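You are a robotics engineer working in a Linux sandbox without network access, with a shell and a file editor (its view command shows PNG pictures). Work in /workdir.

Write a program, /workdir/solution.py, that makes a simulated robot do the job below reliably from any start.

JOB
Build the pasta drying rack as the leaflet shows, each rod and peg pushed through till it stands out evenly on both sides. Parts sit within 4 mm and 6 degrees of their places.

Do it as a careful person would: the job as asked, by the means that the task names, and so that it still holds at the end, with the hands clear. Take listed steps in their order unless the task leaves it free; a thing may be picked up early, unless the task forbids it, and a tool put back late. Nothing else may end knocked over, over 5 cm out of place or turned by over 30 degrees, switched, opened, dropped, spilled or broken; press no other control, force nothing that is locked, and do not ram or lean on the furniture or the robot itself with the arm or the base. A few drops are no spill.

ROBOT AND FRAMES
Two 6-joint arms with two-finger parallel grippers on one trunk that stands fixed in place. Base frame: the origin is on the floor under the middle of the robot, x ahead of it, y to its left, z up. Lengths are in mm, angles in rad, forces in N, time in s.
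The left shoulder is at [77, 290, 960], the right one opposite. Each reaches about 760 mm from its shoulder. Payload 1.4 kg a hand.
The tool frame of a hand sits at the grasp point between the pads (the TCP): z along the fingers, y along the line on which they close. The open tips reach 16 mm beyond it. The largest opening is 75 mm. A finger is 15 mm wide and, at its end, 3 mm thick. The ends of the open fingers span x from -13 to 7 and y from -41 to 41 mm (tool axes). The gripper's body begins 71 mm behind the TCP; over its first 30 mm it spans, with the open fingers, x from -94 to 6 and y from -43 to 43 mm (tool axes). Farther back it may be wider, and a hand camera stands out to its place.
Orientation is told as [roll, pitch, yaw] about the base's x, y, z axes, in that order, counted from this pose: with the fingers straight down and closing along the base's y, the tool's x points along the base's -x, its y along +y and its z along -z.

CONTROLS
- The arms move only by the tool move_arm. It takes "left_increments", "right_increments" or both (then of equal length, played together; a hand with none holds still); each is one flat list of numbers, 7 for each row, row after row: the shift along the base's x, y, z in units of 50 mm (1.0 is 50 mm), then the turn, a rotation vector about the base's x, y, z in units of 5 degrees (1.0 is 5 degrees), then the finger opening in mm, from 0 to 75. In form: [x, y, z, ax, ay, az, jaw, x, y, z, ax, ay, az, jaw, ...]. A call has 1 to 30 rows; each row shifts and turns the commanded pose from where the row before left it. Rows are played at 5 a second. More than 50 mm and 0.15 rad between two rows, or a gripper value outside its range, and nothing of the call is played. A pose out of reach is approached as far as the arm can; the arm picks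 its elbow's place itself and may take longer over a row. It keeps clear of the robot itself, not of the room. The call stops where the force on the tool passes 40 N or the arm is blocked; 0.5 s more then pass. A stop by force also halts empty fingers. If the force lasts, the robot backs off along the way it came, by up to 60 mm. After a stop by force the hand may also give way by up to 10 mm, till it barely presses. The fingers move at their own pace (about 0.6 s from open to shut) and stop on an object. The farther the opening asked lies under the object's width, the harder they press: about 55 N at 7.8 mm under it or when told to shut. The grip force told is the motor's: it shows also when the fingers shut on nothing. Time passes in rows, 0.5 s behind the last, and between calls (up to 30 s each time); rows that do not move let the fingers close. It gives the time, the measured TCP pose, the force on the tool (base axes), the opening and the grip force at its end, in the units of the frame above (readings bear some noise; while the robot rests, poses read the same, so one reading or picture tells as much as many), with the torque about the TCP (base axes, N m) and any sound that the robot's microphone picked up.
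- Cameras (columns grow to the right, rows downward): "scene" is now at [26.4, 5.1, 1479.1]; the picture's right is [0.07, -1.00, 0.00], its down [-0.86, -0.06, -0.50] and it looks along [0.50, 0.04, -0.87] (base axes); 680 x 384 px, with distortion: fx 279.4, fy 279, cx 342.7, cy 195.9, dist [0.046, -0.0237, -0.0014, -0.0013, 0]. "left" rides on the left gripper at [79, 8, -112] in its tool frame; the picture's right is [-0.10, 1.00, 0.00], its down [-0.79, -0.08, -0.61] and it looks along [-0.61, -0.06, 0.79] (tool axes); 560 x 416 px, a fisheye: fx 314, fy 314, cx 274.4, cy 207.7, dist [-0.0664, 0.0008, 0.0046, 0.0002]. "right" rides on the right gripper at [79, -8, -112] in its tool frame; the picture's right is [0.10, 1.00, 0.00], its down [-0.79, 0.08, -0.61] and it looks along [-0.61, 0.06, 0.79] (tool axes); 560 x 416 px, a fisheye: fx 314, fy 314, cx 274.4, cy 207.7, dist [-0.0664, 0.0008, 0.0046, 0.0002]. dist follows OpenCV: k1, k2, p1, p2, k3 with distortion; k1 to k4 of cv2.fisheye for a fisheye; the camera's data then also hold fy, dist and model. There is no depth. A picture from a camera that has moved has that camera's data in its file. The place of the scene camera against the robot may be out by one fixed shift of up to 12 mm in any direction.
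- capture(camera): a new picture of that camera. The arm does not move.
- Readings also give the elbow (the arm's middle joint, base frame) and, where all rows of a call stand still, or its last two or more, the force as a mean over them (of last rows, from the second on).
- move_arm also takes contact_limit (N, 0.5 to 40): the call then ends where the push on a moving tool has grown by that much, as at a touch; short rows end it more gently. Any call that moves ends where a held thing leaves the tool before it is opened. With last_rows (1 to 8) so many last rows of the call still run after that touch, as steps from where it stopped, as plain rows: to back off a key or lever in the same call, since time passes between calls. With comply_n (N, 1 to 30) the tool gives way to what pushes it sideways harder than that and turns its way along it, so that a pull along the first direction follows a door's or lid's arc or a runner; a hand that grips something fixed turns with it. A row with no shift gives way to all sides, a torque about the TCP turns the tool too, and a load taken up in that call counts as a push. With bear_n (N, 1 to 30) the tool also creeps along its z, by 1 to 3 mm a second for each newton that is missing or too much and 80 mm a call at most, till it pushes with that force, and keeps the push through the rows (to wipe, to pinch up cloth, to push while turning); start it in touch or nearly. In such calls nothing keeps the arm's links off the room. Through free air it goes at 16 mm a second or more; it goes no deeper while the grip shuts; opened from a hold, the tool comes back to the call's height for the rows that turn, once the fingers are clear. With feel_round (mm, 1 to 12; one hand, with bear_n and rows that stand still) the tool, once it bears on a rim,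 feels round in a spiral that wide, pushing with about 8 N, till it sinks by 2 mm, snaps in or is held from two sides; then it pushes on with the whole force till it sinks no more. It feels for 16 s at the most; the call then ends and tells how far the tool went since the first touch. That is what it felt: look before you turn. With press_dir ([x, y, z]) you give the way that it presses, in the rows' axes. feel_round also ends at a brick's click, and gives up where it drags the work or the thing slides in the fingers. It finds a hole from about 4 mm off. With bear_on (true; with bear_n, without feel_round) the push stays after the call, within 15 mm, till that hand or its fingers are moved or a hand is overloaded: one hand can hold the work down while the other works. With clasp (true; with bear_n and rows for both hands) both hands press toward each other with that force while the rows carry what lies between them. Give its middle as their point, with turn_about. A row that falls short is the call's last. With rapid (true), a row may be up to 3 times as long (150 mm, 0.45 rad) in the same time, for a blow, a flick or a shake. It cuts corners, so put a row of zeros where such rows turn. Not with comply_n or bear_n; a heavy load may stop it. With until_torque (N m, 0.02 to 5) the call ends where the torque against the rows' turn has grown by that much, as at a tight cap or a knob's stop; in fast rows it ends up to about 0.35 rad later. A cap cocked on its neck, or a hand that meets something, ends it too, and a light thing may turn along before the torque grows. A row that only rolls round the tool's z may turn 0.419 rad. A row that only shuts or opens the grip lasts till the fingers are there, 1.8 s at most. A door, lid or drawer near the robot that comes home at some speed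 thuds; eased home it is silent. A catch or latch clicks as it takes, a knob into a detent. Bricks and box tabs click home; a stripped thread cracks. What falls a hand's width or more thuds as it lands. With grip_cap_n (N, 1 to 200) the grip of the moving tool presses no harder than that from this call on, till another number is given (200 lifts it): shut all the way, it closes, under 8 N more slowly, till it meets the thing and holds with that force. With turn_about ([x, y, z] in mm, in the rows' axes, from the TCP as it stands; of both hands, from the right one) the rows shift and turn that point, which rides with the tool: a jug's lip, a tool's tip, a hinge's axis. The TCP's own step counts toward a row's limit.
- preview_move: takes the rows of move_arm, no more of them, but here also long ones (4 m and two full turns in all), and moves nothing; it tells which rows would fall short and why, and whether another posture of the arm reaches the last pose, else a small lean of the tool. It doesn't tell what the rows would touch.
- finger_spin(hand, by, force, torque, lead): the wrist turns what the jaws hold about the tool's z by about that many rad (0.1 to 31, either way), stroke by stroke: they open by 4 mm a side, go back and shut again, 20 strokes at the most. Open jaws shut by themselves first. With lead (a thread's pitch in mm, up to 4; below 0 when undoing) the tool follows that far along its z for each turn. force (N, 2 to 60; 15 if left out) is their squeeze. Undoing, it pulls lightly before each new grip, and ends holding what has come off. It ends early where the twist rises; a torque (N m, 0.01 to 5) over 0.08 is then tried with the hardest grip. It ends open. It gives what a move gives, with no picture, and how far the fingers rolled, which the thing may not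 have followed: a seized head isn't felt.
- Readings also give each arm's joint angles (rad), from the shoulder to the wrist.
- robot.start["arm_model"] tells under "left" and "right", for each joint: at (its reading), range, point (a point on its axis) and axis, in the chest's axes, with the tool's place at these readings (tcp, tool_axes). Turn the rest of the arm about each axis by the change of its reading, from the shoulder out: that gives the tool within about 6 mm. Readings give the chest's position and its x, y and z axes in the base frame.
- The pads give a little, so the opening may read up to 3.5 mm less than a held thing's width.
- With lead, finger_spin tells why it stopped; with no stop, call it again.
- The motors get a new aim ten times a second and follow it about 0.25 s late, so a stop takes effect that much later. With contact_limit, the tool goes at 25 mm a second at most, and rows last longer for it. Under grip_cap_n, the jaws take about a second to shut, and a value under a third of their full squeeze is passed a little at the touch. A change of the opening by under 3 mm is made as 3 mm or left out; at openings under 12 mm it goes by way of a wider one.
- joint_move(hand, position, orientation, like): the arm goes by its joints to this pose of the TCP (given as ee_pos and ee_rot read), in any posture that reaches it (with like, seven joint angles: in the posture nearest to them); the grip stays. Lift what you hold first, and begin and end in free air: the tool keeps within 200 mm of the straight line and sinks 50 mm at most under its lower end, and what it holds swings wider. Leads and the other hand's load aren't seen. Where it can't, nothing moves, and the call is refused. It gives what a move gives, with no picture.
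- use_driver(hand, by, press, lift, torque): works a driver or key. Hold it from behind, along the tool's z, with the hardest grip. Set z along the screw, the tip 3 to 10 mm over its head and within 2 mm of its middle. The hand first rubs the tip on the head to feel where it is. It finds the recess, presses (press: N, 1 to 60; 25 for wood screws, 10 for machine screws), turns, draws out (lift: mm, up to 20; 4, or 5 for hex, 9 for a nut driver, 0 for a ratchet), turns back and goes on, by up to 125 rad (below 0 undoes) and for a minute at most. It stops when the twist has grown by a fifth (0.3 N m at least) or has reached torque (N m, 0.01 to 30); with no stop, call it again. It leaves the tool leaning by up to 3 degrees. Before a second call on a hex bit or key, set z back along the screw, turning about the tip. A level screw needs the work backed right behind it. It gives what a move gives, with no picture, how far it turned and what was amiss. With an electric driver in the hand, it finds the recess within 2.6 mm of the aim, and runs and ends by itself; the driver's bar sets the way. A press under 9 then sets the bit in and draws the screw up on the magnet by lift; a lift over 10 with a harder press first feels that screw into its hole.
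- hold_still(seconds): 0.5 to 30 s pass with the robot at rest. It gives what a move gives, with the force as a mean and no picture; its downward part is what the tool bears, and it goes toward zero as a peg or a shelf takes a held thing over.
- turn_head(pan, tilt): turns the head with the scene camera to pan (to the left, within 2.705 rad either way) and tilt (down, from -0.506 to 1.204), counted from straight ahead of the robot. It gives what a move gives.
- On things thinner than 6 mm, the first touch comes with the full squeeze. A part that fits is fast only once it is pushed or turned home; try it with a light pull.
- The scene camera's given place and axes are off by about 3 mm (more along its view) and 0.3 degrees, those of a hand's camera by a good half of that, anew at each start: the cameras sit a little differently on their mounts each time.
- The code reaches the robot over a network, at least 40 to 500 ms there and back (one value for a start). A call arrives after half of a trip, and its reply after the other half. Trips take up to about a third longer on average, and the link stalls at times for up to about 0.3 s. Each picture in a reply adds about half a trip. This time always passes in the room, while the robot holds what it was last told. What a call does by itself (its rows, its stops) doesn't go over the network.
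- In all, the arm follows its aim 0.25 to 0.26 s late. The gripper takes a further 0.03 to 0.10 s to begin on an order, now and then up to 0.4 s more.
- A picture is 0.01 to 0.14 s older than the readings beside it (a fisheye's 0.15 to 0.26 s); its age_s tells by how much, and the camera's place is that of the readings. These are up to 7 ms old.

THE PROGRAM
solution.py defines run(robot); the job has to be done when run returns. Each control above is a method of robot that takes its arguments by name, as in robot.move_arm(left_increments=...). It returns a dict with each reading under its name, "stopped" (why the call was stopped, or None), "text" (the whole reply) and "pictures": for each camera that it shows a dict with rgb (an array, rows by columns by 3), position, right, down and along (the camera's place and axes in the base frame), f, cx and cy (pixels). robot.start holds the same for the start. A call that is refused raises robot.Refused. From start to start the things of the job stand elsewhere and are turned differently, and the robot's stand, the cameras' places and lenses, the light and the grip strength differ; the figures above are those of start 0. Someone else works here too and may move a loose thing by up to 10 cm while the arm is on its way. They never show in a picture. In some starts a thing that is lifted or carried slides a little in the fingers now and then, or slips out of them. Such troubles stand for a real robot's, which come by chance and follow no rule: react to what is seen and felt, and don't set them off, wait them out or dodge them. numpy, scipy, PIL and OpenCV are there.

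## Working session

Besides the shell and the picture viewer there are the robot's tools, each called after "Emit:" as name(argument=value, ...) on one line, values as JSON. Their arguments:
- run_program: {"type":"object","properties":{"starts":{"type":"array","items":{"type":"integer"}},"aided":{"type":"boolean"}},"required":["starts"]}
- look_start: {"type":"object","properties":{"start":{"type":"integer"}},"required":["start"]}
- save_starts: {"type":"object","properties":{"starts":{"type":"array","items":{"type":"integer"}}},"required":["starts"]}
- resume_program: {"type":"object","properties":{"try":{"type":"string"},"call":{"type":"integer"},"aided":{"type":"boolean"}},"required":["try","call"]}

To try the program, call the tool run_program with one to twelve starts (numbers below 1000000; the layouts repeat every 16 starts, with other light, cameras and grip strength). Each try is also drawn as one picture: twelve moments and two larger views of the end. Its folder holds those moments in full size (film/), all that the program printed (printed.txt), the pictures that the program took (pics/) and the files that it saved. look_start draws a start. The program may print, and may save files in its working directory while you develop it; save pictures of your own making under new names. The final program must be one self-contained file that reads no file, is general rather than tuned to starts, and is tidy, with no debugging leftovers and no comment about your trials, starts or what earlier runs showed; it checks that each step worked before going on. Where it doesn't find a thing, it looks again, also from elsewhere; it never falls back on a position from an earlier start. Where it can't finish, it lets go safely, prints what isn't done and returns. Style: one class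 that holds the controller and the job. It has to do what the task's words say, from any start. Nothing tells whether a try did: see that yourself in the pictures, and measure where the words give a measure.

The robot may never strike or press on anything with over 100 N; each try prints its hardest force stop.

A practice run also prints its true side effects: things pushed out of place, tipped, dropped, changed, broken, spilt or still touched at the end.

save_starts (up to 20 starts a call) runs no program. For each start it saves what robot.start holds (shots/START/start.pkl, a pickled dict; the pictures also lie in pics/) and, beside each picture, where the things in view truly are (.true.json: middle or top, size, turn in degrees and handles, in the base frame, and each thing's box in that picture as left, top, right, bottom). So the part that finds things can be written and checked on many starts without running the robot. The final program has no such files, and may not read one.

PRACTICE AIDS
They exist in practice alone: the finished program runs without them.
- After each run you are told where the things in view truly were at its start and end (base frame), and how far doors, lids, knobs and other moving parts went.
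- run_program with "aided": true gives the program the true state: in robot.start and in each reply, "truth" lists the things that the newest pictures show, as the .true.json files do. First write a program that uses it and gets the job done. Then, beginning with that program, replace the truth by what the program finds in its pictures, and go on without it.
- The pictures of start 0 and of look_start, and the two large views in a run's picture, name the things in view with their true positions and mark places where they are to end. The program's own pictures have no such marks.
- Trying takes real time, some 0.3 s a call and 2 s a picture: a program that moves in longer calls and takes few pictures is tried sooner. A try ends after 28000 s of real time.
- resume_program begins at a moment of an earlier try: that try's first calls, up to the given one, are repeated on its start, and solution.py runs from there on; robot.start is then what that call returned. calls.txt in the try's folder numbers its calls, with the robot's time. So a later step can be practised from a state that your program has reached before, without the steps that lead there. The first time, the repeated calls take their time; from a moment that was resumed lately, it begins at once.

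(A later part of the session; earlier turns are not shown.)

```bash
cd /workdir && cat src/c_filter.py src/d_search.py
```

```text
    # ---------------------------------------------------------------- the filter

    def add_frame(self, name, parent, pose, spread, kind=None):
        """Takes a frame into the filter, with its pose in its parent and that pose's spread."""
        if name not in self.frames:
            self.frames[name] = SimpleNamespace(span=self.add_states(6))
        entry = self.frames[name]
        entry.parent, entry.pose, entry.kind = parent, pose, kind
        self.cov[entry.span, :] = self.cov[:, entry.span] = 0
        self.loosen(name, spread)

    def add_states(self, count):
        first = len(self.cov)
        self.cov = np.pad(self.cov, (0, count))
        return slice(first, first + count)

    def loosen(self, name, spread, about=(0, 0, 0)):
        """Allows that a frame has moved: shifts (mm) and turns (degrees) in its own axes."""
        span, lever = self.frames[name].span, adjoint(frame(about))
        self.cov[span, span] += lever @ np.diag((np.array(spread, float) * (1, 1, 1, DEG, DEG, DEG)) ** 2) @ lever.T

    def locate(self, name):
        """A frame's pose in the base frame, and how its small motions follow from the states."""
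        entry = self.frames[name]
        pose, slope = self.locate(entry.parent) if entry.parent else (np.eye(4), np.zeros((6, len(self.cov))))
        if name in HANDS:
            arm = self.arms[name]
            tool, points, axes = arm_chain(name, arm.joints + arm.errors)
            slope[:, arm.span] = adjoint(pose) @ np.c_[np.cross(points, axes), axes].T
            pose = pose @ tool
        pose = pose @ entry.pose
        slope[:, entry.span] += adjoint(pose)
        return pose, slope

    def pose(self, name):
        return self.locate(name)[0]

    def relation(self, name, to, at=(0, 0, 0)):
        """The pose of a point of one frame in another, and its slope in that point's axes."""
        (pose, slope), (origin, origin_slope) = self.locate(name), self.locate(to)
        pose = pose @ frame(at)
        return inverse(origin) @ pose, adjoint(inverse(pose)) @ (slope - origin_slope)

    def doubt(self, name, to, at=(0, 0, 0)):
        slope = self.relation(name, to, at)[1]
        return np.sqrt(np.maximum(np.einsum("ij,jk,ik->i", slope, self.cov, slope), 0))

    def attach(self, name, parent, twin=np.eye(4)):
        """From now on the frame rides on another one. A symmetry (twin) renames its axes."""
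        entry, (pose, slope) = self.frames[name], self.relation(name, parent)
        change = np.eye(len(self.cov))
        change[entry.span] = adjoint(inverse(twin)) @ slope
        self.cov, entry.parent, entry.pose = change @ self.cov @ change.T, parent, pose @ twin

    def snapshot(self):
        return {n: f.pose for n, f in self.frames.items()}, {h: a.errors for h, a in self.arms.items()}

    def apply(self, snapshot, step):
        for name, pose in snapshot[0].items():
            self.frames[name].pose = pose @ nudge(step[self.frames[name].span])
        for hand, errors in snapshot[1].items():
            self.arms[hand].errors = errors + step[self.arms[hand].span]

    def assume(self, name, to, pose, spread, at=(0, 0, 0)):
        """Feeds in that a point of a frame has a known pose in another; None leaves an axis free."""
        known = [i for i, s in enumerate(spread) if s is not None]
        noise = np.array([spread[i] * (1 if i < 3 else DEG) for i in known])
        actual, slope = self.relation(name, to, at)
        miss, slope = offset(inverse(actual) @ pose)[known], slope[known]
        gain = self.cov @ slope.T @ np.linalg.inv(slope @ self.cov @ slope.T + np.diag(noise ** 2))
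        self.apply(self.snapshot(), gain @ miss)
        self.cov = self.cov - gain @ slope @ self.cov
        self.cov = (self.cov + self.cov.T) / 2

    def follow_arm(self, hand, joints):
        """Takes in new joint readings; the farther an arm went, the less its old error holds."""
        arm, entry = self.arms[hand], self.frames[hand]
        way, arm.joints = np.abs(joints - arm.joints), joints
        if way.max() < 0.003:
            return
        self.cov[arm.span, arm.span] += np.diag(JOINT_PLAY ** 2 * np.minimum(way / 0.3, 1))
        keep = np.exp(-way.sum() / 0.6)
        entry.pose = nudge(keep * offset(entry.pose))
        self.cov[entry.span, :] *= keep
        self.cov[:, entry.span] *= keep
        self.loosen(hand, np.sqrt(1 - keep ** 2) * TOOL_WANDER + (0.1, 0.1, 0.1, 0.03, 0.03, 0.03), about=(0, 0, -100))

    # ---------------------------------------------------------------- seeing

    def parts(self):
        return [name for name, entry in self.frames.items() if entry.kind]

    def hand_solids(self, hand, tool, gap):
        """The fingers, the gripper's body and the camera of a hand at a pose."""
        fingers = [moved_solid(tool @ frame(EY * side * gap / 2), FINGERS[side]) for side in (-1, 1)]
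        camera = moved_solid(tool @ self.frames[hand + " camera"].pose, CAMERA_BOX.solids[0])
        return fingers + [moved_solid(tool, planes) for planes in PALM.solids] + [camera]

    def screens(self, camera, poses):
        """What can hide an edge from a camera: solids with margins, and the arms' links."""
        solids, links = [], []
        for name, pose in poses.items():
            if self.frames[name].kind:
                solids += [(moved_solid(pose, planes), -0.4) for planes in SHAPES[self.frames[name].kind].solids]
        for hand in HANDS:
            own = self.hand_solids(hand, poses[hand], self.arms[hand].gap)
            if hand == camera:
                solids += [(planes, 1.0) for planes in own[:3]]
            else:
                solids += [(planes, 2.0) for planes in own[:2]] + [(planes, 6.0) for planes in own[2:]]
                links.append(link_centres(hand, self.arms[hand].joints))
        return solids, np.vstack(links)

    @staticmethod
    def unhidden(screens, eye, points):
        solids, links = screens
        seen = np.ones(len(points), bool)
        for planes, margin in solids:
            seen &= ~hides(planes, eye, points, margin)
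        rays, centres = points - eye, links - eye
        share = np.clip(rays @ centres.T / (rays * rays).sum(1)[:, None], 0, 1)
        return seen & (np.linalg.norm(share[..., None] * rays[:, None] - centres, axis=2) > 50).all(1)

    @staticmethod
    def facing_edges(kind, eye):
        """The edge samples of a shape that face an eye: point, direction, way into the part, length, crease."""
        rows = SHAPES[kind].edges
        point, along, face, other, length, code = *np.split(rows[:, :12], 4, 1), rows[:, 12], rows[:, 13]
        view = unit(eye - point)
        a, b = (view * face).sum(1), (view * other).sum(1)
        crease = np.minimum(a, b) > 0.1 * (code == 2)
        shown = np.where(code == 1, a > 0.2, (np.maximum(a, b) > 0.1) & ((code == 0) | ~crease))
        sliver = np.where(code == 0, (np.minimum(a, b) > 0) & (np.minimum(a, b) < 0.07), False)
        keep = shown & ~sliver
        found = [point[keep], along[keep], -(face + other)[keep], length[keep], (crease & (code == 0))[keep]]
        found[2][(code == 1)[keep]] = -other[keep & (code == 1)]
        if kind in ROUND:
            radius, half = ROUND[kind]
            toward, distance = unit(eye * (1, 0, 1)), max(np.hypot(eye[0], eye[2]), radius * 1.5)
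            ticks = np.arange(3 - half, half - 2.9, 4.0)[:, None] * EY
            for side in (-1, 1):
                out = radius / distance * toward + side * np.sqrt(1 - (radius / distance) ** 2) * np.cross(EY, toward)
                count = len(ticks)
                more = [ticks + radius * out, np.tile(EY, (count, 1)), np.tile(-out, (count, 1)),
                        np.full(count, 4.0), np.zeros(count, bool)]
                found = [np.concatenate(pair) for pair in zip(found, more)]
        return found

    def expected_edges(self, camera, picture, names):
        """Where the filter expects edges in a picture, and how they move with the states."""
        located = {name: self.locate(name) for name in self.parts() + list(HANDS)}
        view, view_slope = self.locate(camera + " camera")
        screens, into = self.screens(camera, {n: pose for n, (pose, _) in located.items()}), inverse(view)
        rows = []
        for index, name in enumerate(names):
            pose = located[name][0]
            point, along, inward, length, crease = self.facing_edges(self.frames[name].kind, carry(inverse(pose), view[:3, 3]))
            rows.append(np.c_[carry(pose, point), along @ pose[:3, :3].T, inward @ pose[:3, :3].T, length, crease,
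                              np.full(len(point), index)])
        rows = np.vstack(rows)
        local = carry(into, rows[:, :3])
        rows = rows[in_view(picture, project(picture, local)) & (local[:, 2] > 25)]
        rows = rows[self.unhidden(screens, view[:3, 3], rows[:, :3])]
        points, owner = rows[:, :3], rows[:, 11].astype(int)
        pixels = project(picture, carry(into, points))
        by_point = np.stack([project(picture, carry(into, points + 0.01 * axis)) - pixels for axis in np.eye(3)], -1) / 0.01
        along, inward = (np.einsum("nij,nj->ni", by_point, rows[:, k:k + 3]) for k in (3, 6))
        normal = unit(along[:, ::-1] * (1, -1))
        normal *= np.where((normal * inward).sum(1) > 0, -1, 1)[:, None]
        by_motion = np.concatenate([by_point, np.cross(points[:, None], by_point)], 2)
        slope, end = np.zeros((len(rows), 2, len(self.cov))), np.zeros(len(rows), bool)
        for index, name in enumerate(names):
            own = owner == index
            slope[own] = by_motion[own] @ (located[name][1] - view_slope)
            if self.frames[name].kind in ROUND:
                end[own] = np.abs((unit(by_point[own] @ located[name][0][:3, 1]) * normal[own]).sum(1)) > 0.6
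        return SimpleNamespace(pixels=pixels, normal=normal, slope=slope, owner=owner, crease=rows[:, 10] > 0, end=end,
                               length=np.linalg.norm(along, axis=1) * rows[:, 9])

    @staticmethod
    def find_edges(image, edges, reach):
        """For each expected edge, how far out along its normal a fitting one lies, and how strong it is."""
        ticks = np.arange(-np.ceil(reach.max()) - 3, np.ceil(reach.max()) + 3.1, 0.5)
        line = edges.pixels[:, None] + ticks[None, :, None] * edges.normal[:, None]
        across = edges.normal[:, None, ::-1] * (1, -1)
        profile = sum(colours_at(image, line + k * across) for k in (-1.2, 0, 1.2)) / 3
        strength = 2 * np.linalg.norm(gaussian_filter1d(profile, 1.4, axis=1, order=1), axis=2)
        wooden = warmth(profile) > 0.06
        middle = strength[:, 4:-4]
        peak = (middle > strength[:, 3:-5]) & (middle >= strength[:, 5:-3]) & (middle > 2.5) & wooden[:, :-8]
        peak &= wooden[:, 8:] | ~edges.crease[:, None]
        spread = ticks[4:-4] / reach[:, None]
        score = peak * np.sqrt(np.minimum(middle, 30)) * np.exp(-1.2 * spread ** 2) * (np.abs(spread) <= 1)
        rows, best = np.arange(len(score)), score.argmax(1) + 4
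        a, b, c = (strength[rows, best + k] for k in (-1, 0, 1))
        return ticks[best] + 0.25 * (a - c) / np.minimum(a - 2 * b + c, -1e-6), b * (score.max(1) > 0)

    @staticmethod
    def edge_distances(image):
        """For eight ways that an edge can face, the distance to the nearest edge of wood facing so."""
        smooth = cv2.GaussianBlur(image, (0, 0), 0.9)
        dx, dy = cv2.Sobel(smooth, cv2.CV_32F, 1, 0), cv2.Sobel(smooth, cv2.CV_32F, 0, 1)
        channel = (dx * dx + dy * dy).argmax(2)[..., None]
        dx, dy = (np.take_along_axis(d, channel, 2)[..., 0] for d in (dx, dy))
        v, u = np.nonzero(cv2.Canny(dx.astype(np.int16), dy.astype(np.int16), 22, 45, L2gradient=True))
        pixels, normal = np.c_[u, v], unit(np.c_[dx[v, u], dy[v, u]])
        pixels, normal = np.vstack([pixels, pixels]), np.vstack([normal, -normal])
        wooden = warmth(colours_at(image, (pixels - 2.5 * normal)[:, None][:32000])[:, 0]) > 0.08
        pixels, normal = pixels[:32000][wooden], normal[:32000][wooden]
        maps = np.ones((8, *image.shape[:2]), np.uint8)
        for way in range(8):
            facing = normal @ (np.cos(way * np.pi / 4), np.sin(way * np.pi / 4)) > 0.85
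            maps[way, pixels[facing, 1], pixels[facing, 0]] = 0
        return np.array([cv2.distanceTransform(m, cv2.DIST_L2, 3) for m in maps])

    def search_states(self, distances, edges, start):
        """A sampling search, within the filter's doubt, for states that lay the expected edges on real ones."""
        count, weight = 350, edges.length * (1 + 5 * edges.end)
        chosen = np.searchsorted(np.cumsum(weight), (np.arange(count) + 0.5) * weight.sum() / count)
        values, vectors = np.linalg.eigh(self.cov)
        root = vectors * np.sqrt(np.maximum(values, 0))
        flow = edges.slope[chosen].reshape(2 * count, -1)
        _, sizes, modes = np.linalg.svd(flow @ root, full_matrices=False)
        sizes = sizes / np.sqrt(count)
        basis = root @ modes[:np.clip((sizes > 0.4).sum(), 2, 14)].T
        origin, flow = edges.pixels[chosen].ravel() - flow @ start, flow @ basis
        way = np.round(np.arctan2(*edges.normal[chosen].T[::-1]) / (np.pi / 4)).astype(int) % 8
        height, width = distances.shape[1:]
        draws = self.random.normal(0, 1.2, (2500, basis.shape[1]))
        for cap in np.geomspace(np.clip(sizes[0], 4, 14), 2.5, 8):
            pixels = (origin + draws @ flow.T + 0.5).astype(np.int32)
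            near = distances[way, np.clip(pixels[:, 1::2], 0, height - 1), np.clip(pixels[:, ::2], 0, width - 1)]
            cost = np.minimum(near / cap, 1).mean(1) + 0.004 * (draws ** 2).sum(1)
            best = draws[np.argsort(cost)[:40]]
            parents = best[self.random.integers(0, 40, (3, 700))]
            jitter = self.random.normal(0, 1, parents[0].shape) * np.minimum(0.25 * cap / sizes[:basis.shape[1]], 0.4)
            draws = np.vstack([best, parents[0] + 0.5 * (parents[1] - parents[2]) + jitter])
        return basis @ best[0]

    def fit_picture(self, camera, picture, names):
        """Updates the filter with a picture. Gives, for each part, the share of its expected edges that was found,
        their length in pixels, and the length found of a round part's ends less that not found."""
        image = picture["rgb"].astype(np.float32)
        prior, step, result = self.snapshot(), np.zeros(len(self.cov)), dict.fromkeys(names, Match(0, 0, 0))
        cov, distances = self.cov, None
        for reach in (None, None, 5.0, 3.5, 2.5, 2.0):
            edges = self.expected_edges(camera, picture, names)
            if len(edges.pixels) < 12:
                self.apply(prior, 0 * step)
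                return result
            slope = np.einsum("ni,nij->nj", edges.normal, edges.slope)
            doubt = np.sqrt(np.maximum(((slope @ self.cov) * slope).sum(1), 0))
            if reach is None:
                if max(np.percentile(doubt, 90), (doubt * edges.end).max()) > (2.0 if distances is None else 7.0):
                    distances = self.edge_distances(image) if distances is None else distances
                    step = self.search_states(distances, edges, step)
                    self.apply(prior, step)
                continue
            miss, strength = self.find_edges(image, edges, np.minimum(1.8 + 3 * doubt, reach))
            weight = np.minimum(edges.length / 6, 1) * (strength > 0) / (0.6 ** 2 + (4 / np.maximum(strength, 1)) ** 2)
            bulge = (edges.owner[:, None] == np.arange(len(names))) * ~edges.crease[:, None] * 0.25
            target, left = miss + slope @ step, miss
            for _ in range(4):
                robust = weight / (1 + (left / (0.22 * reach)) ** 2) ** 1.5
                coupling, own = slope.T @ (robust[:, None] * bulge), 1 + robust @ bulge ** 2
                information = slope.T @ (robust[:, None] * slope) - coupling @ (coupling / own).T
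                pull = slope.T @ (robust * target) - coupling @ ((robust * target) @ bulge / own)
                cov = np.linalg.solve(np.eye(len(step)) + self.cov @ information, self.cov)
                step = cov @ pull
                left = target - slope @ step
                left = left - bulge @ ((robust * left) @ bulge / own)
            self.apply(prior, step)
        self.cov = (cov + cov.T) / 2
        good = (strength > 0) & (np.abs(left) < 0.9)
        for index, name in enumerate(names):
            length = edges.length * (edges.owner == index)
            result[name] = Match(length @ good / max(length.sum(), 1), length.sum(), length @ (edges.end * (2 * good - 1)))
        self.last_fit = (edges, good, miss)
        return result

    # ---------------------------------------------------------------- finding

    def blanked(self, camera, picture):
        """A picture with the parts blacked out that are in the rack or in a hand."""
        rgb, into = picture["rgb"].copy(), inverse(self.pose(camera + " camera"))
        for name in self.parts() if "base" in self.parts() else ():
            points = carry(into @ self.pose(name), SHAPES[self.frames[name].kind].skin)
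            if self.frames[name].parent != "table" and points[:, 2].min() > 20:
                outline = cv2.convexHull(project(picture, points).round().astype(np.int32))
                cv2.fillConvexPoly(rgb, outline, (0, 0, 0))
                cv2.polylines(rgb, [outline], True, (0, 0, 0), 5)
        return {**picture, "rgb": rgb}

    def spot(self, camera, picture, kind, lie, count, area=WORK_AREA):
        """The best places in a picture for a kind of part that lies on the table, clear of the known parts: score, pose."""
        axes, middle, top = LIES[kind][lie]
        cell, step = {"peg": (1.5, 6), "peg rest": (3.0, 10), "rod": (2.5, 2)}.get(kind, (3.0, 3))
        places, colours = top_view(self.blanked(camera, picture), self.pose(camera + " camera"), TABLE_Z + top, cell, *area)
        table = table_and_leaflet(colours)[0]
        if not table.any():
            return []
        image, places = likeness(kind, lie, colours, table), places - EZ * (top - middle)
        scores, yaws = np.full(image.shape, -1.0), np.zeros(image.shape)
        for yaw in np.arange(-90, 270 if kind == "upright" else 90, step) * DEG:
            score = cv2.filter2D(image, -1, stencil(kind, turn(EZ * yaw) @ axes, cell), borderType=cv2.BORDER_CONSTANT)
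            yaws[score > scores], scores = yaw, np.maximum(score, scores)
        spots, known = [], [(self.frames[name].kind, self.pose(name)) for name in self.parts()]
        while len(spots) < count:
            for other, pose in known:
                scores[depth_in(other, carry(inverse(pose), places)) < (4 if other == "base" and kind in ROUND else 12)] = -1
            best = np.unravel_index(scores.argmax(), scores.shape)
            known = [(kind, frame(places[best], turn(EZ * yaws[best]) @ axes))]
            spots.append((scores[best], known[0][1]))
        return spots

    def register(self, name, camera, pose, slack):
        """Takes a part that a camera spotted into the filter; it lies level, give or take some slack (mm)."""
        kind, view = name.split()[0], self.pose(camera + " camera")
        upward = np.abs(pose[2, :3]) > 0.7
        spread = np.r_[np.where(upward, slack, 30), np.where(upward, 10, slack / 3)]
        spread[4] *= kind not in ROUND
        self.add_frame(name, "table", shifted(pose, -TABLE_Z * EZ), spread, kind)
        self.assume(name, camera + " camera", inverse(view) @ pose,
                    [None if up else 4 + slack for up in upward] + [(4 if kind == "peg" else 2) if up else None for up in upward])

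    def spot_missing(self, camera, picture, area=WORK_AREA):
        """Looks in a picture for the parts whose places are not known."""
        for kind in KIT:
            for lie in range(len(LIES[kind])):
                names = [name for name in self.missing() if name.startswith(kind)]
                if not names or (kind == "peg" and camera == "scene"):
                    break
                spots = self.spot(camera, picture, kind, lie, len(names), area)
                self.note("spots", kind, lie, [round(score, 2) for score, _ in spots])
                for name, (score, pose) in zip(names, spots):
                    if score > SPOT_SCORE[kind][lie]:
                        if kind == "base" and pose[0, 0] < 0:
                            pose = pose @ frame(axes=turn(EZ * np.pi))
                        disturbed = name in self.frames and kind != "base"
                        self.register(name, camera, pose, (8 if kind in ROUND else 1.5) if disturbed else 0.2)

    def missing(self):
        return [name for name in NAMES if name not in self.parts()]

    def forget(self, name):
        """Strikes a part off the known ones, and its place in the rack off the filled ones."""
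        self.frames[name].kind = None
        for slot in self.slots:
            if slot.part == name:
                slot.part, slot.done = None, False
        for rider in self.parts() if name != "base" else ():
            if self.frames[rider].parent == name:
                self.attach(rider, "base")

    def overlook(self, point, height):
        """Brings a free hand's camera high over a point of the table. Gives the hand, or None."""
        for hand in sorted(HANDS, key=lambda side: np.linalg.norm(arm_root(side) - point)):
            heading = np.arctan2(*(point - arm_root(hand))[1::-1])
            body, obstacles = self.body(hand, 75), self.obstacles()
            for lean, aside in product(np.arange(5, 56, 10) * DEG, (0, 0.5, -0.5)):
                pose = frame(point, tool_axes(heading + aside, lean)) @ frame((-15, 0, -height))
                joints, room = self.joints_for(hand, pose)
                if not self.arms[hand].holds and room > 15 and self.clearance(hand, joints, body, obstacles) > 35:
                    self.park(OTHER[hand])
                    self.travel(hand, pose)
                    self.set_jaw(hand, 75)
                    return hand
        return None

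    def note_leaflet(self, picture):
        """Puts a screen of obstacle points where the leaflet stands, with some to spare on both sides."""
        places, colours = top_view(picture, self.pose("scene camera"), TABLE_Z, 3.0, *WORK_AREA)
        sheet = table_and_leaflet(colours)[1]
        columns = np.nonzero(sheet.any(0))[0]
        if len(columns) > 40:
            columns = columns[len(columns) // 4:-len(columns) // 4]
            foot = places[sheet[:, columns].argmax(0), columns]
            line = np.polyfit(foot[:, 1], foot[:, 0], 1)
            y, z = np.meshgrid(foot[:, 1].mean() + np.arange(-300, 301, 15), np.arange(0, 281, 15))
            self.leaflet = np.stack([np.polyval(line, y) + 0.15 * z, y, TABLE_Z + z], -1).reshape(-1, 3)

    def survey(self):
        """Finds the parts whose places are not known: with the head's camera, then with the hands' from above."""
        self.park(*HANDS)
        picture, unsure = self.robot.capture(camera="scene")["pictures"]["scene"], self.missing()
        self.spot_missing("scene", picture)
        if not len(self.leaflet):
            self.note_leaflet(picture)
        hints = []
        for kind in {name.split()[0] for name in self.missing()}:
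            hints += self.spot("scene", picture, "peg rest" if kind == "peg" else kind, 0, 2)
            hints += self.spot("scene", picture, kind, -1, 3)
        stops = [(self.pose(name)[:3, 3], 170, name) for name in unsure if name in self.parts()]
        stops += [(pose[:3, 3], 130, None) for score, pose in sorted(hints, key=lambda hint: -hint[0]) if score > 0.4]
        stops += [(np.array([x, y, TABLE_Z]), 220, None) for x, y in product((400, 600), (-400, -150, 100, 350))]
        for point, height, name in stops:
            hand = (name in unsure if name else self.missing()) and self.overlook(point, height)
            if hand:
                near = [other for other in self.parts() if np.linalg.norm(self.pose(other)[:3, 3] - point) < 170]
                self.confirm(hand, [other for other in near if other in unsure], unsure, True)
                sought = self.missing()
                self.spot_missing(hand, self.picture, (point[:2] - height - 80, point[:2] + height + 80))
                if sought != self.missing():
                    self.confirm(hand, [other for other in sought if other in self.parts()], unsure, False)

    def confirm(self, hand, names, unsure, fresh):
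        """Checks spotted parts in a hand's picture: those seen well are no longer unsure, those not there are forgotten."""
        lost = self.see(hand, names, fresh)
        for name in names:
            if name in lost:
                self.forget(name)
            elif self.fits[name].length > 1.5 * SHAPES[self.frames[name].kind].radius:
                unsure.remove(name)
```

```bash
cd /workdir && cat src/d_seeing.py src/e_motion.py
```

```text
    def see(self, camera, wanted=(), fresh=True):
        """Takes a picture into the filter. Gives those of the wanted parts that are in view and not where they should be."""
        if fresh:
            self.picture = self.robot.capture(camera=camera)["pictures"][camera]
        eye, before, best = self.pose(camera + " camera")[:3, 3], (self.snapshot(), self.cov.copy()), None
        names = [name for name in self.parts() if name in wanted or self.frames[name].kind not in ROUND
                 or np.linalg.norm(self.pose(name)[:3, 3] - eye) < 330]
        for attempt in range(4):
            self.restore(*before)
            for name in set(best[1]) & set(wanted) if best else ():
                self.allow_move(name, 3 if attempt == 3 else 1)
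            for hand in HANDS if attempt >= 2 else ():
                self.loosen(hand, (2.5, 2.5, 2.5, 0.6, 0.6, 0.6), about=(0, 0, -100))
            fits = self.fit_picture(camera, self.picture, names)
            score = sum(fit.share * fit.length for fit in fits.values()) / (1 + sum(fit.length for fit in fits.values()))
            lost = [name for name, fit in fits.items() if fit.length > 50 and fit.share < FOUND_SHARE[self.frames[name].kind]]
            if best is None or score > best[0] + 0.02 * attempt:
                best = score, lost, self.snapshot(), self.cov, fits
            if best[0] > 0.75 and not set(best[1]) & set(wanted):
                break
        _, lost, *state, self.fits = best
        self.restore(*(before if lost else state))
        if lost and len(lost) < len(names):
            self.fit_picture(camera, self.picture, [name for name in names if name not in lost])
        self.note("see", camera, self.picture, self.fits)
        return [name for name in wanted if name in lost]

    def expect(self, camera, name):
        if self.see(camera, [name]):
            raise Lost([name])

    def allow_move(self, name, size):
        """Allows that a part has moved a little, in the ways that are open to it."""
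        entry = self.frames[name]
        if entry.parent in HANDS:
            self.allow_slip(entry.parent, size)
        elif entry.parent == "table":
            up = np.abs(entry.pose[2, :3]) if entry.kind not in ROUND else np.full(3, 0.5) * (1, 0, 1)
            self.loosen(name, 2 * size * np.r_[1.05 - up, 0.02 + up])
        else:
            self.allow_sway(size)
            sag = {"peg": 2.0, "rod": 0.7}.get(entry.kind, 0.4)
            hole = inverse(entry.pose)[1, 3] * EY * (entry.kind in ROUND)
            self.loosen(name, size * np.r_[0.3 + 2 * np.abs(SEATS[entry.kind].way), sag, 0.4, sag], about=hole)

    def restore(self, snapshot, cov):
        self.apply(snapshot, np.zeros(len(cov)))
        self.cov = cov.copy()

    def view_doubt(self, hand, joints, pair, focus):
        """The covariance of one part's pose against another's, at a point, from a picture at these joint readings."""
        arm, spread = self.arms[hand], np.zeros((6, 6))
        arm.joints, actual = joints, arm.joints
        edges = self.expected_edges(hand, self.robot.start["pictures"][hand], pair)
        arm.joints = actual
        for index, name in enumerate(pair):
            own, lever = edges.owner == index, adjoint(inverse(self.pose(name)) @ frame(focus)) / TURN_LEVER
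            slope = np.einsum("ni,nij->nj", edges.normal[own], edges.slope[own][..., self.frames[name].span]) @ lever
            slope = np.c_[slope, ~edges.crease[own] / 10]
            weight = np.minimum(edges.length[own] / 6, 1) * np.where(edges.crease[own], 0.5, 1.5)
            spread += np.linalg.inv(slope.T @ (weight[:, None] * slope) + np.eye(7) / 16)[:6, :6]
        return spread

    def find_view(self, hand, pair, point, keep_off=None):
        """Free joint readings from which a hand's camera adds most to what is known of a point of one part against another."""
        arm, count, pose = self.arms[hand], 5000, self.pose(pair[0])
        focus = carry(pose, point)
        slope = TURN_LEVER[:, None] * adjoint(frame(axes=pose[:3, :3])) @ self.relation(*pair, point)[1]
        known = np.linalg.inv(slope @ self.cov @ slope.T + np.eye(6) / 50)
        toward = np.arctan2(*(focus - arm_root(hand))[1::-1])
        angles = self.random.uniform((-1.5, 0, -1.8), (1.5, 1.8, 1.8), (count, 3)) + (toward, 0, 0)
        rays = np.c_[self.random.uniform((-0.5, -0.5), (0.5, -0.05), (count, 2)), np.ones(count)]
        spots = carry(self.frames[hand + " camera"].pose, unit(rays) * self.random.uniform(170, 330, (count, 1)))
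        poses = np.array([frame(focus, tool_axes(*angle)) @ frame(-spot) for angle, spot in zip(angles, spots)])
        joints, room = self.joints_for(hand, poses)
        body, obstacles = self.body(hand, 75), self.obstacles(arm=OTHER[hand])
        if keep_off is not None:
            obstacles = np.r_[obstacles, keep_off]
        views = []
        heights = (poses[:, 2, :3] @ body.points.T).min(1) + poses[:, 2, 3] - TABLE_Z
        for candidate in joints[(room > 12) & (heights > 60)]:
            if len(views) < 60 and self.clearance(hand, candidate, body, obstacles) > 25:
                spread = self.view_doubt(hand, candidate, pair, focus)
                doubt = np.trace(np.linalg.inv(known + np.linalg.inv(spread))) + 0.03 * np.trace(spread[:3, :3])
                views.append((doubt * (1 + np.linalg.norm((candidate - arm.joints) * JOINT_LEVER) / 2000), candidate))
        if not views:
            raise Trouble(f"the {hand} hand has no place to look from")
        return min(views, key=lambda view: view[0])[1]

    def look(self, hand, pair, point=(0, 0, 0), keep_off=None):
        """A free hand looks at a point of one part against another from a good place. Gives the parts not found."""
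        self.travel(hand, self.pose_for(hand, self.find_view(hand, pair, point, keep_off)))
        self.set_jaw(hand, 75)
        return self.see(hand, pair)

    def sight(self, hand, pair, point, keep_off):
        """A free hand looks from place after place till a point of one part is known against another well enough."""
        enough, seen = 0.5 + 0.5 * EY * (self.frames[pair[0]].kind in ROUND), False
        for _ in range(3):
            lost = self.look(hand, pair, point, keep_off)
            self.note("sight", pair, lost, self.doubt(*pair, point)[:3])
            seen |= not lost
            if not lost and (self.doubt(*pair, point)[:3] < enough).all():
                break
        if not seen:
            raise Lost(lost)

    # ---------------------------------------------------------------- moving

    def joints_for(self, hand, pose):
        """The joint readings at which a hand truly has a pose, and the room left there (mm, below 0: none)."""
        joints, reach = arm_joints(hand, inverse(self.frames[hand + " root"].pose) @ pose @ inverse(self.frames[hand].pose))
        joints = joints - self.arms[hand].errors
        return joints, np.minimum(reach, 150 * np.minimum(joints - JOINT_LOW, JOINT_HIGH - joints).min(-1))

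    def pose_for(self, hand, joints):
        return self.frames[hand + " root"].pose @ arm_pose(hand, joints + self.arms[hand].errors) @ self.frames[hand].pose

    def play(self, hand, aims, **options):
        """Sends the arm through aims, given as the tool's poses in its readings. Gives why it stopped, or None."""
        arm, rows = self.arms[hand], []
        for aim in aims:
            step = np.r_[aim[:3, 3] - arm.command[:3, 3], turn_of(aim @ inverse(arm.command))]
            count = 1 + int(max(np.linalg.norm(step[:3]) / 48, np.linalg.norm(step[3:]) / 0.14))
            rows += [np.r_[step[:3] / 50 / count, step[3:] / (5 * DEG) / count, arm.jaw]] * count
            arm.command = aim
        for first in range(0, len(rows), 30):
            increments = {hand + "_increments": np.ravel(rows[first:first + 30]).tolist()}
            self.take_reading(self.robot.move_arm(**increments, **options))
            if self.reading["stopped"] or "out of reach" in self.reading["text"]:
                arm.command, arm.drag = self.read_tool(hand), np.zeros(6)
                return self.reading["stopped"] or SHORT
        return None

    def follow(self, hand, path, learn=0.0, **options):
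        """Moves through joint readings, aiming ahead by the joints' friction. In free air, a share (learn)
        of what the arm misses at the end is made up for in later moves."""
        arm, aims = self.arms[hand], []
        for before, joints in zip([arm.joints, *path], path):
            arm.drag = np.clip(arm.drag + (joints - before) / 0.003, -1, 1)
            aims.append(arm_pose(hand, joints + FRICTION_LAG * arm.drag))
        stopped = self.play(hand, aims + aims[-1:] * 2, **options)
        arm.command = blend(arm.command, arm_pose(hand, arm.joints + FRICTION_LAG * arm.drag), learn)
        return stopped

    def line(self, hand, pose, step=12.0, learn=0.0, **options):
        """Moves the hand straight to a pose, by a step (mm) in each row."""
        start = self.pose(hand)
        change = offset(inverse(start) @ pose)
        count = 1 + int(max(np.linalg.norm(change[:3]), 300 * np.linalg.norm(change[3:])) / step)
        path, room = self.joints_for(hand, np.array([blend(start, pose, (k + 1) / count) for k in range(count)]))
        return self.follow(hand, path[:max(1, np.cumprod(room > -2).sum())], learn, **options)

    def stroke(self, hand, pose, way, back=25.0, learn=1.0):
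        """Backs off and runs up to a pose along a way. Small moves stick, but the same stroke ends alike each time."""
        path = self.joints_for(hand, np.array([shifted(pose, -share * back * way) for share in (1, 0.65, 0.3, 0)]))[0]
        run = path[-1] - path[0]
        start = path[0] - np.where(run < 0, -1, 1) * np.maximum(RUN_UP - np.abs(run), 0)
        return self.follow(hand, [(self.arms[hand].joints + start) / 2, start, start, start, *path[1:]], learn)

    def set_jaw(self, hand, jaw, squeeze=200):
        arm, order = self.arms[hand], (float(np.clip(jaw, 0, 75)), squeeze)
        if order != (arm.jaw, arm.squeeze):
            arm.jaw, arm.squeeze = order
            self.play(hand, [arm.command] * 4, grip_cap_n=squeeze)

    def body(self, hand, gap, load=None):
        """A hand's solids, all but the fingers with some to spare, and points on them, in its own axes.
        A load is the kind and pose of a held part."""
        solids = self.hand_solids(hand, np.eye(4), gap)
        solids[2:] = [planes - (0, 0, 0, 7) for planes in solids[2:]]
        points = [finger_skin(side) + EY * side * gap / 2 for side in (-1, 1)]
        points += [PALM.skin[::7], carry(self.frames[hand + " camera"].pose, CAMERA_BOX.skin[::3])]
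        if load:
            solids += [moved_solid(load[1], planes) for planes in SHAPES[load[0]].solids]
            points.append(carry(load[1], SHAPES[load[0]].skin[::3]))
        points = np.vstack(points)
        size = max(len(planes) for planes in solids)
        return SimpleNamespace(planes=np.vstack([np.resize(planes, (size, 4)) for planes in solids]), count=len(solids),
                               points=points, low=points.min(0) - 7, high=points.max(0) + 7)

    def load(self, hand):
        name = self.arms[hand].holds
        return name and (self.frames[name].kind, inverse(self.pose(hand)) @ self.pose(name))

    def arm_points(self, hand, joints, body, berth=0.0):
        """An arm as an obstacle: points, each with a radius."""
        points, links = carry(self.pose_for(hand, joints), body.points), link_centres(hand, joints)
        return np.r_[np.c_[points, np.full(len(points), berth)], np.c_[links, np.full(len(links), LINK_RADIUS + berth)]]

    def obstacles(self, ignore=(), arm=None, berth=15.0):
        """Points on the things on the table, and on an arm if one is named."""
        things = [(self.frames[name].kind, self.pose(name)) for name in self.parts() if name not in ignore]
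        points = np.vstack([PLATFORM] + [carry(pose, SHAPES[kind].skin) for kind, pose in things + list(self.rests.items())])
        points = np.r_[np.c_[points, np.zeros(len(points))], np.c_[self.leaflet, np.full(len(self.leaflet), 8)]]
        if arm:
            points = np.r_[points, self.arm_points(arm, self.arms[arm].joints, self.body(arm, self.arms[arm].gap), berth)]
        return points

    @staticmethod
    def body_clearance(body, tool, obstacles, most):
        local, radius = carry(inverse(tool), obstacles[:, :3]), obstacles[:, 3]
        near = np.maximum(body.low - local, local - body.high).max(1) - radius < most
        if not near.any():
            return most
        depth = (body.planes[:, :3] @ local[near].T + body.planes[:, 3:]).reshape(body.count, -1, near.sum())
        return min(most, (depth.max(1).min(0) - radius[near]).min())

    def clearance(self, hand, joints, body, obstacles, most=40.0):
        """How far an arm with its hand stays from the obstacles and the table, which the fingers may graze."""
        tool, links = self.pose_for(hand, joints), link_centres(hand, joints)
        points = carry(tool, body.points)
        least = min(most, points[:, 2].min() - self.frames["table"].pose[2, 3] + 3)
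        high = obstacles[obstacles[:, 2] + obstacles[:, 3] > links[6:, 2].min() - LINK_RADIUS - most]
        if len(high):
            least = min(least, (cdist(links[6:], high[:, :3]) - high[:, 3]).min() - LINK_RADIUS)
        upper_arm = np.c_[links[:6], np.full(6, LINK_RADIUS)]
        return self.body_clearance(body, tool, np.r_[obstacles, upper_arm], least)

    def route(self, hand, goal, berth):
        """A free way to joint readings, as the corners of straight legs."""
        arm = self.arms[hand]
        body, obstacles = self.body(hand, arm.gap, self.load(hand)), self.obstacles([arm.holds], OTHER[hand], berth)
        nodes = [arm.joints, goal]
        ends = [(joints, self.clearance(hand, joints, body, obstacles)) for joints in nodes]

        def free(start, end, margin):
            length, share = max(np.abs(end - start) @ JOINT_LEVER, 1), 0.0
            while share < 1:
                joints = start + share * (end - start)
                need = min([margin] + [room - 2 + 0.06 * np.abs(joints - near) @ JOINT_LEVER for near, room in ends])
                room = self.clearance(hand, joints, body, obstacles, 60)
                if room < need:
                    return False
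                share += max(1.5 * room, 15) / length
            return True

        for pose in [self.pose_for(hand, joints) for joints in nodes]:
            back = -pose[:3, 2]
            vias = [shifted(pose, by) for by in (50 * EZ, 120 * EZ, 50 * back, 110 * back, 60 * (back + EZ), 130 * (back + EZ))]
            nodes += [joints for joints, room in zip(*self.joints_for(hand, np.array(vias))) if room > 5]
        for share in self.random.uniform(0, 1, 50):
            joints = arm.joints + share * (goal - arm.joints) + self.random.normal((0, -0.35, 0, -0.1, 0, 0), 0.3)
            if self.joints_for(hand, self.pose_for(hand, joints))[1] > 10 and joints[2] > 0.6:
                nodes.append(joints)
        for margin in (30, 15, 7):
            lengths, checked = cdist(nodes * JOINT_LEVER, nodes * JOINT_LEVER) + 60, set()
            while True:
                before, way = dijkstra(lengths, indices=0, return_predecessors=True)[1], [1]
                while way[0] > 0:
                    way.insert(0, before[way[0]])
                if way[0] < 0:
                    break
                for leg in zip(way, way[1:]):
                    if leg not in checked and not free(nodes[leg[0]], nodes[leg[1]], margin):
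                        lengths[leg] = lengths[leg[::-1]] = np.inf
                        break
                    checked.add(leg)
                else:
                    return [nodes[k] for k in way]
        return None

    def travel(self, hand, pose):
        """Takes a hand to a pose by a free way, with a wider berth for the other arm if the robot holds it back."""
        arm, goal = self.arms[hand], self.joints_for(hand, pose)[0]
        for attempt in range(5):
            if np.abs(goal - arm.joints).max() < (0.08 if attempt else 0.02):
                return
            legs = self.route(hand, goal, 15.0 + 15 * attempt)
            if legs is None:
                raise Trouble(f"no free way for the {hand} hand")
            path = []
            for start, end in zip(legs, legs[1:]):
                count = 2 + int(np.linalg.norm((end - start) * JOINT_LEVER) / 28)
                path += [start + (end - start) * (1 - np.cos(np.pi * (k + 1) / count)) / 2 for k in range(count)]
            if self.follow(hand, path, 0.6) not in (None, SHORT):
                raise Trouble(f"the {hand} arm was stopped on its way")
        raise Trouble(f"the {hand} arm did not get to its goal")

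    def park(self, *hands):
        for hand in hands:
            if np.abs(self.pose(hand) - parking_pose(hand)).max() > 40:
                self.travel(hand, parking_pose(hand))
```

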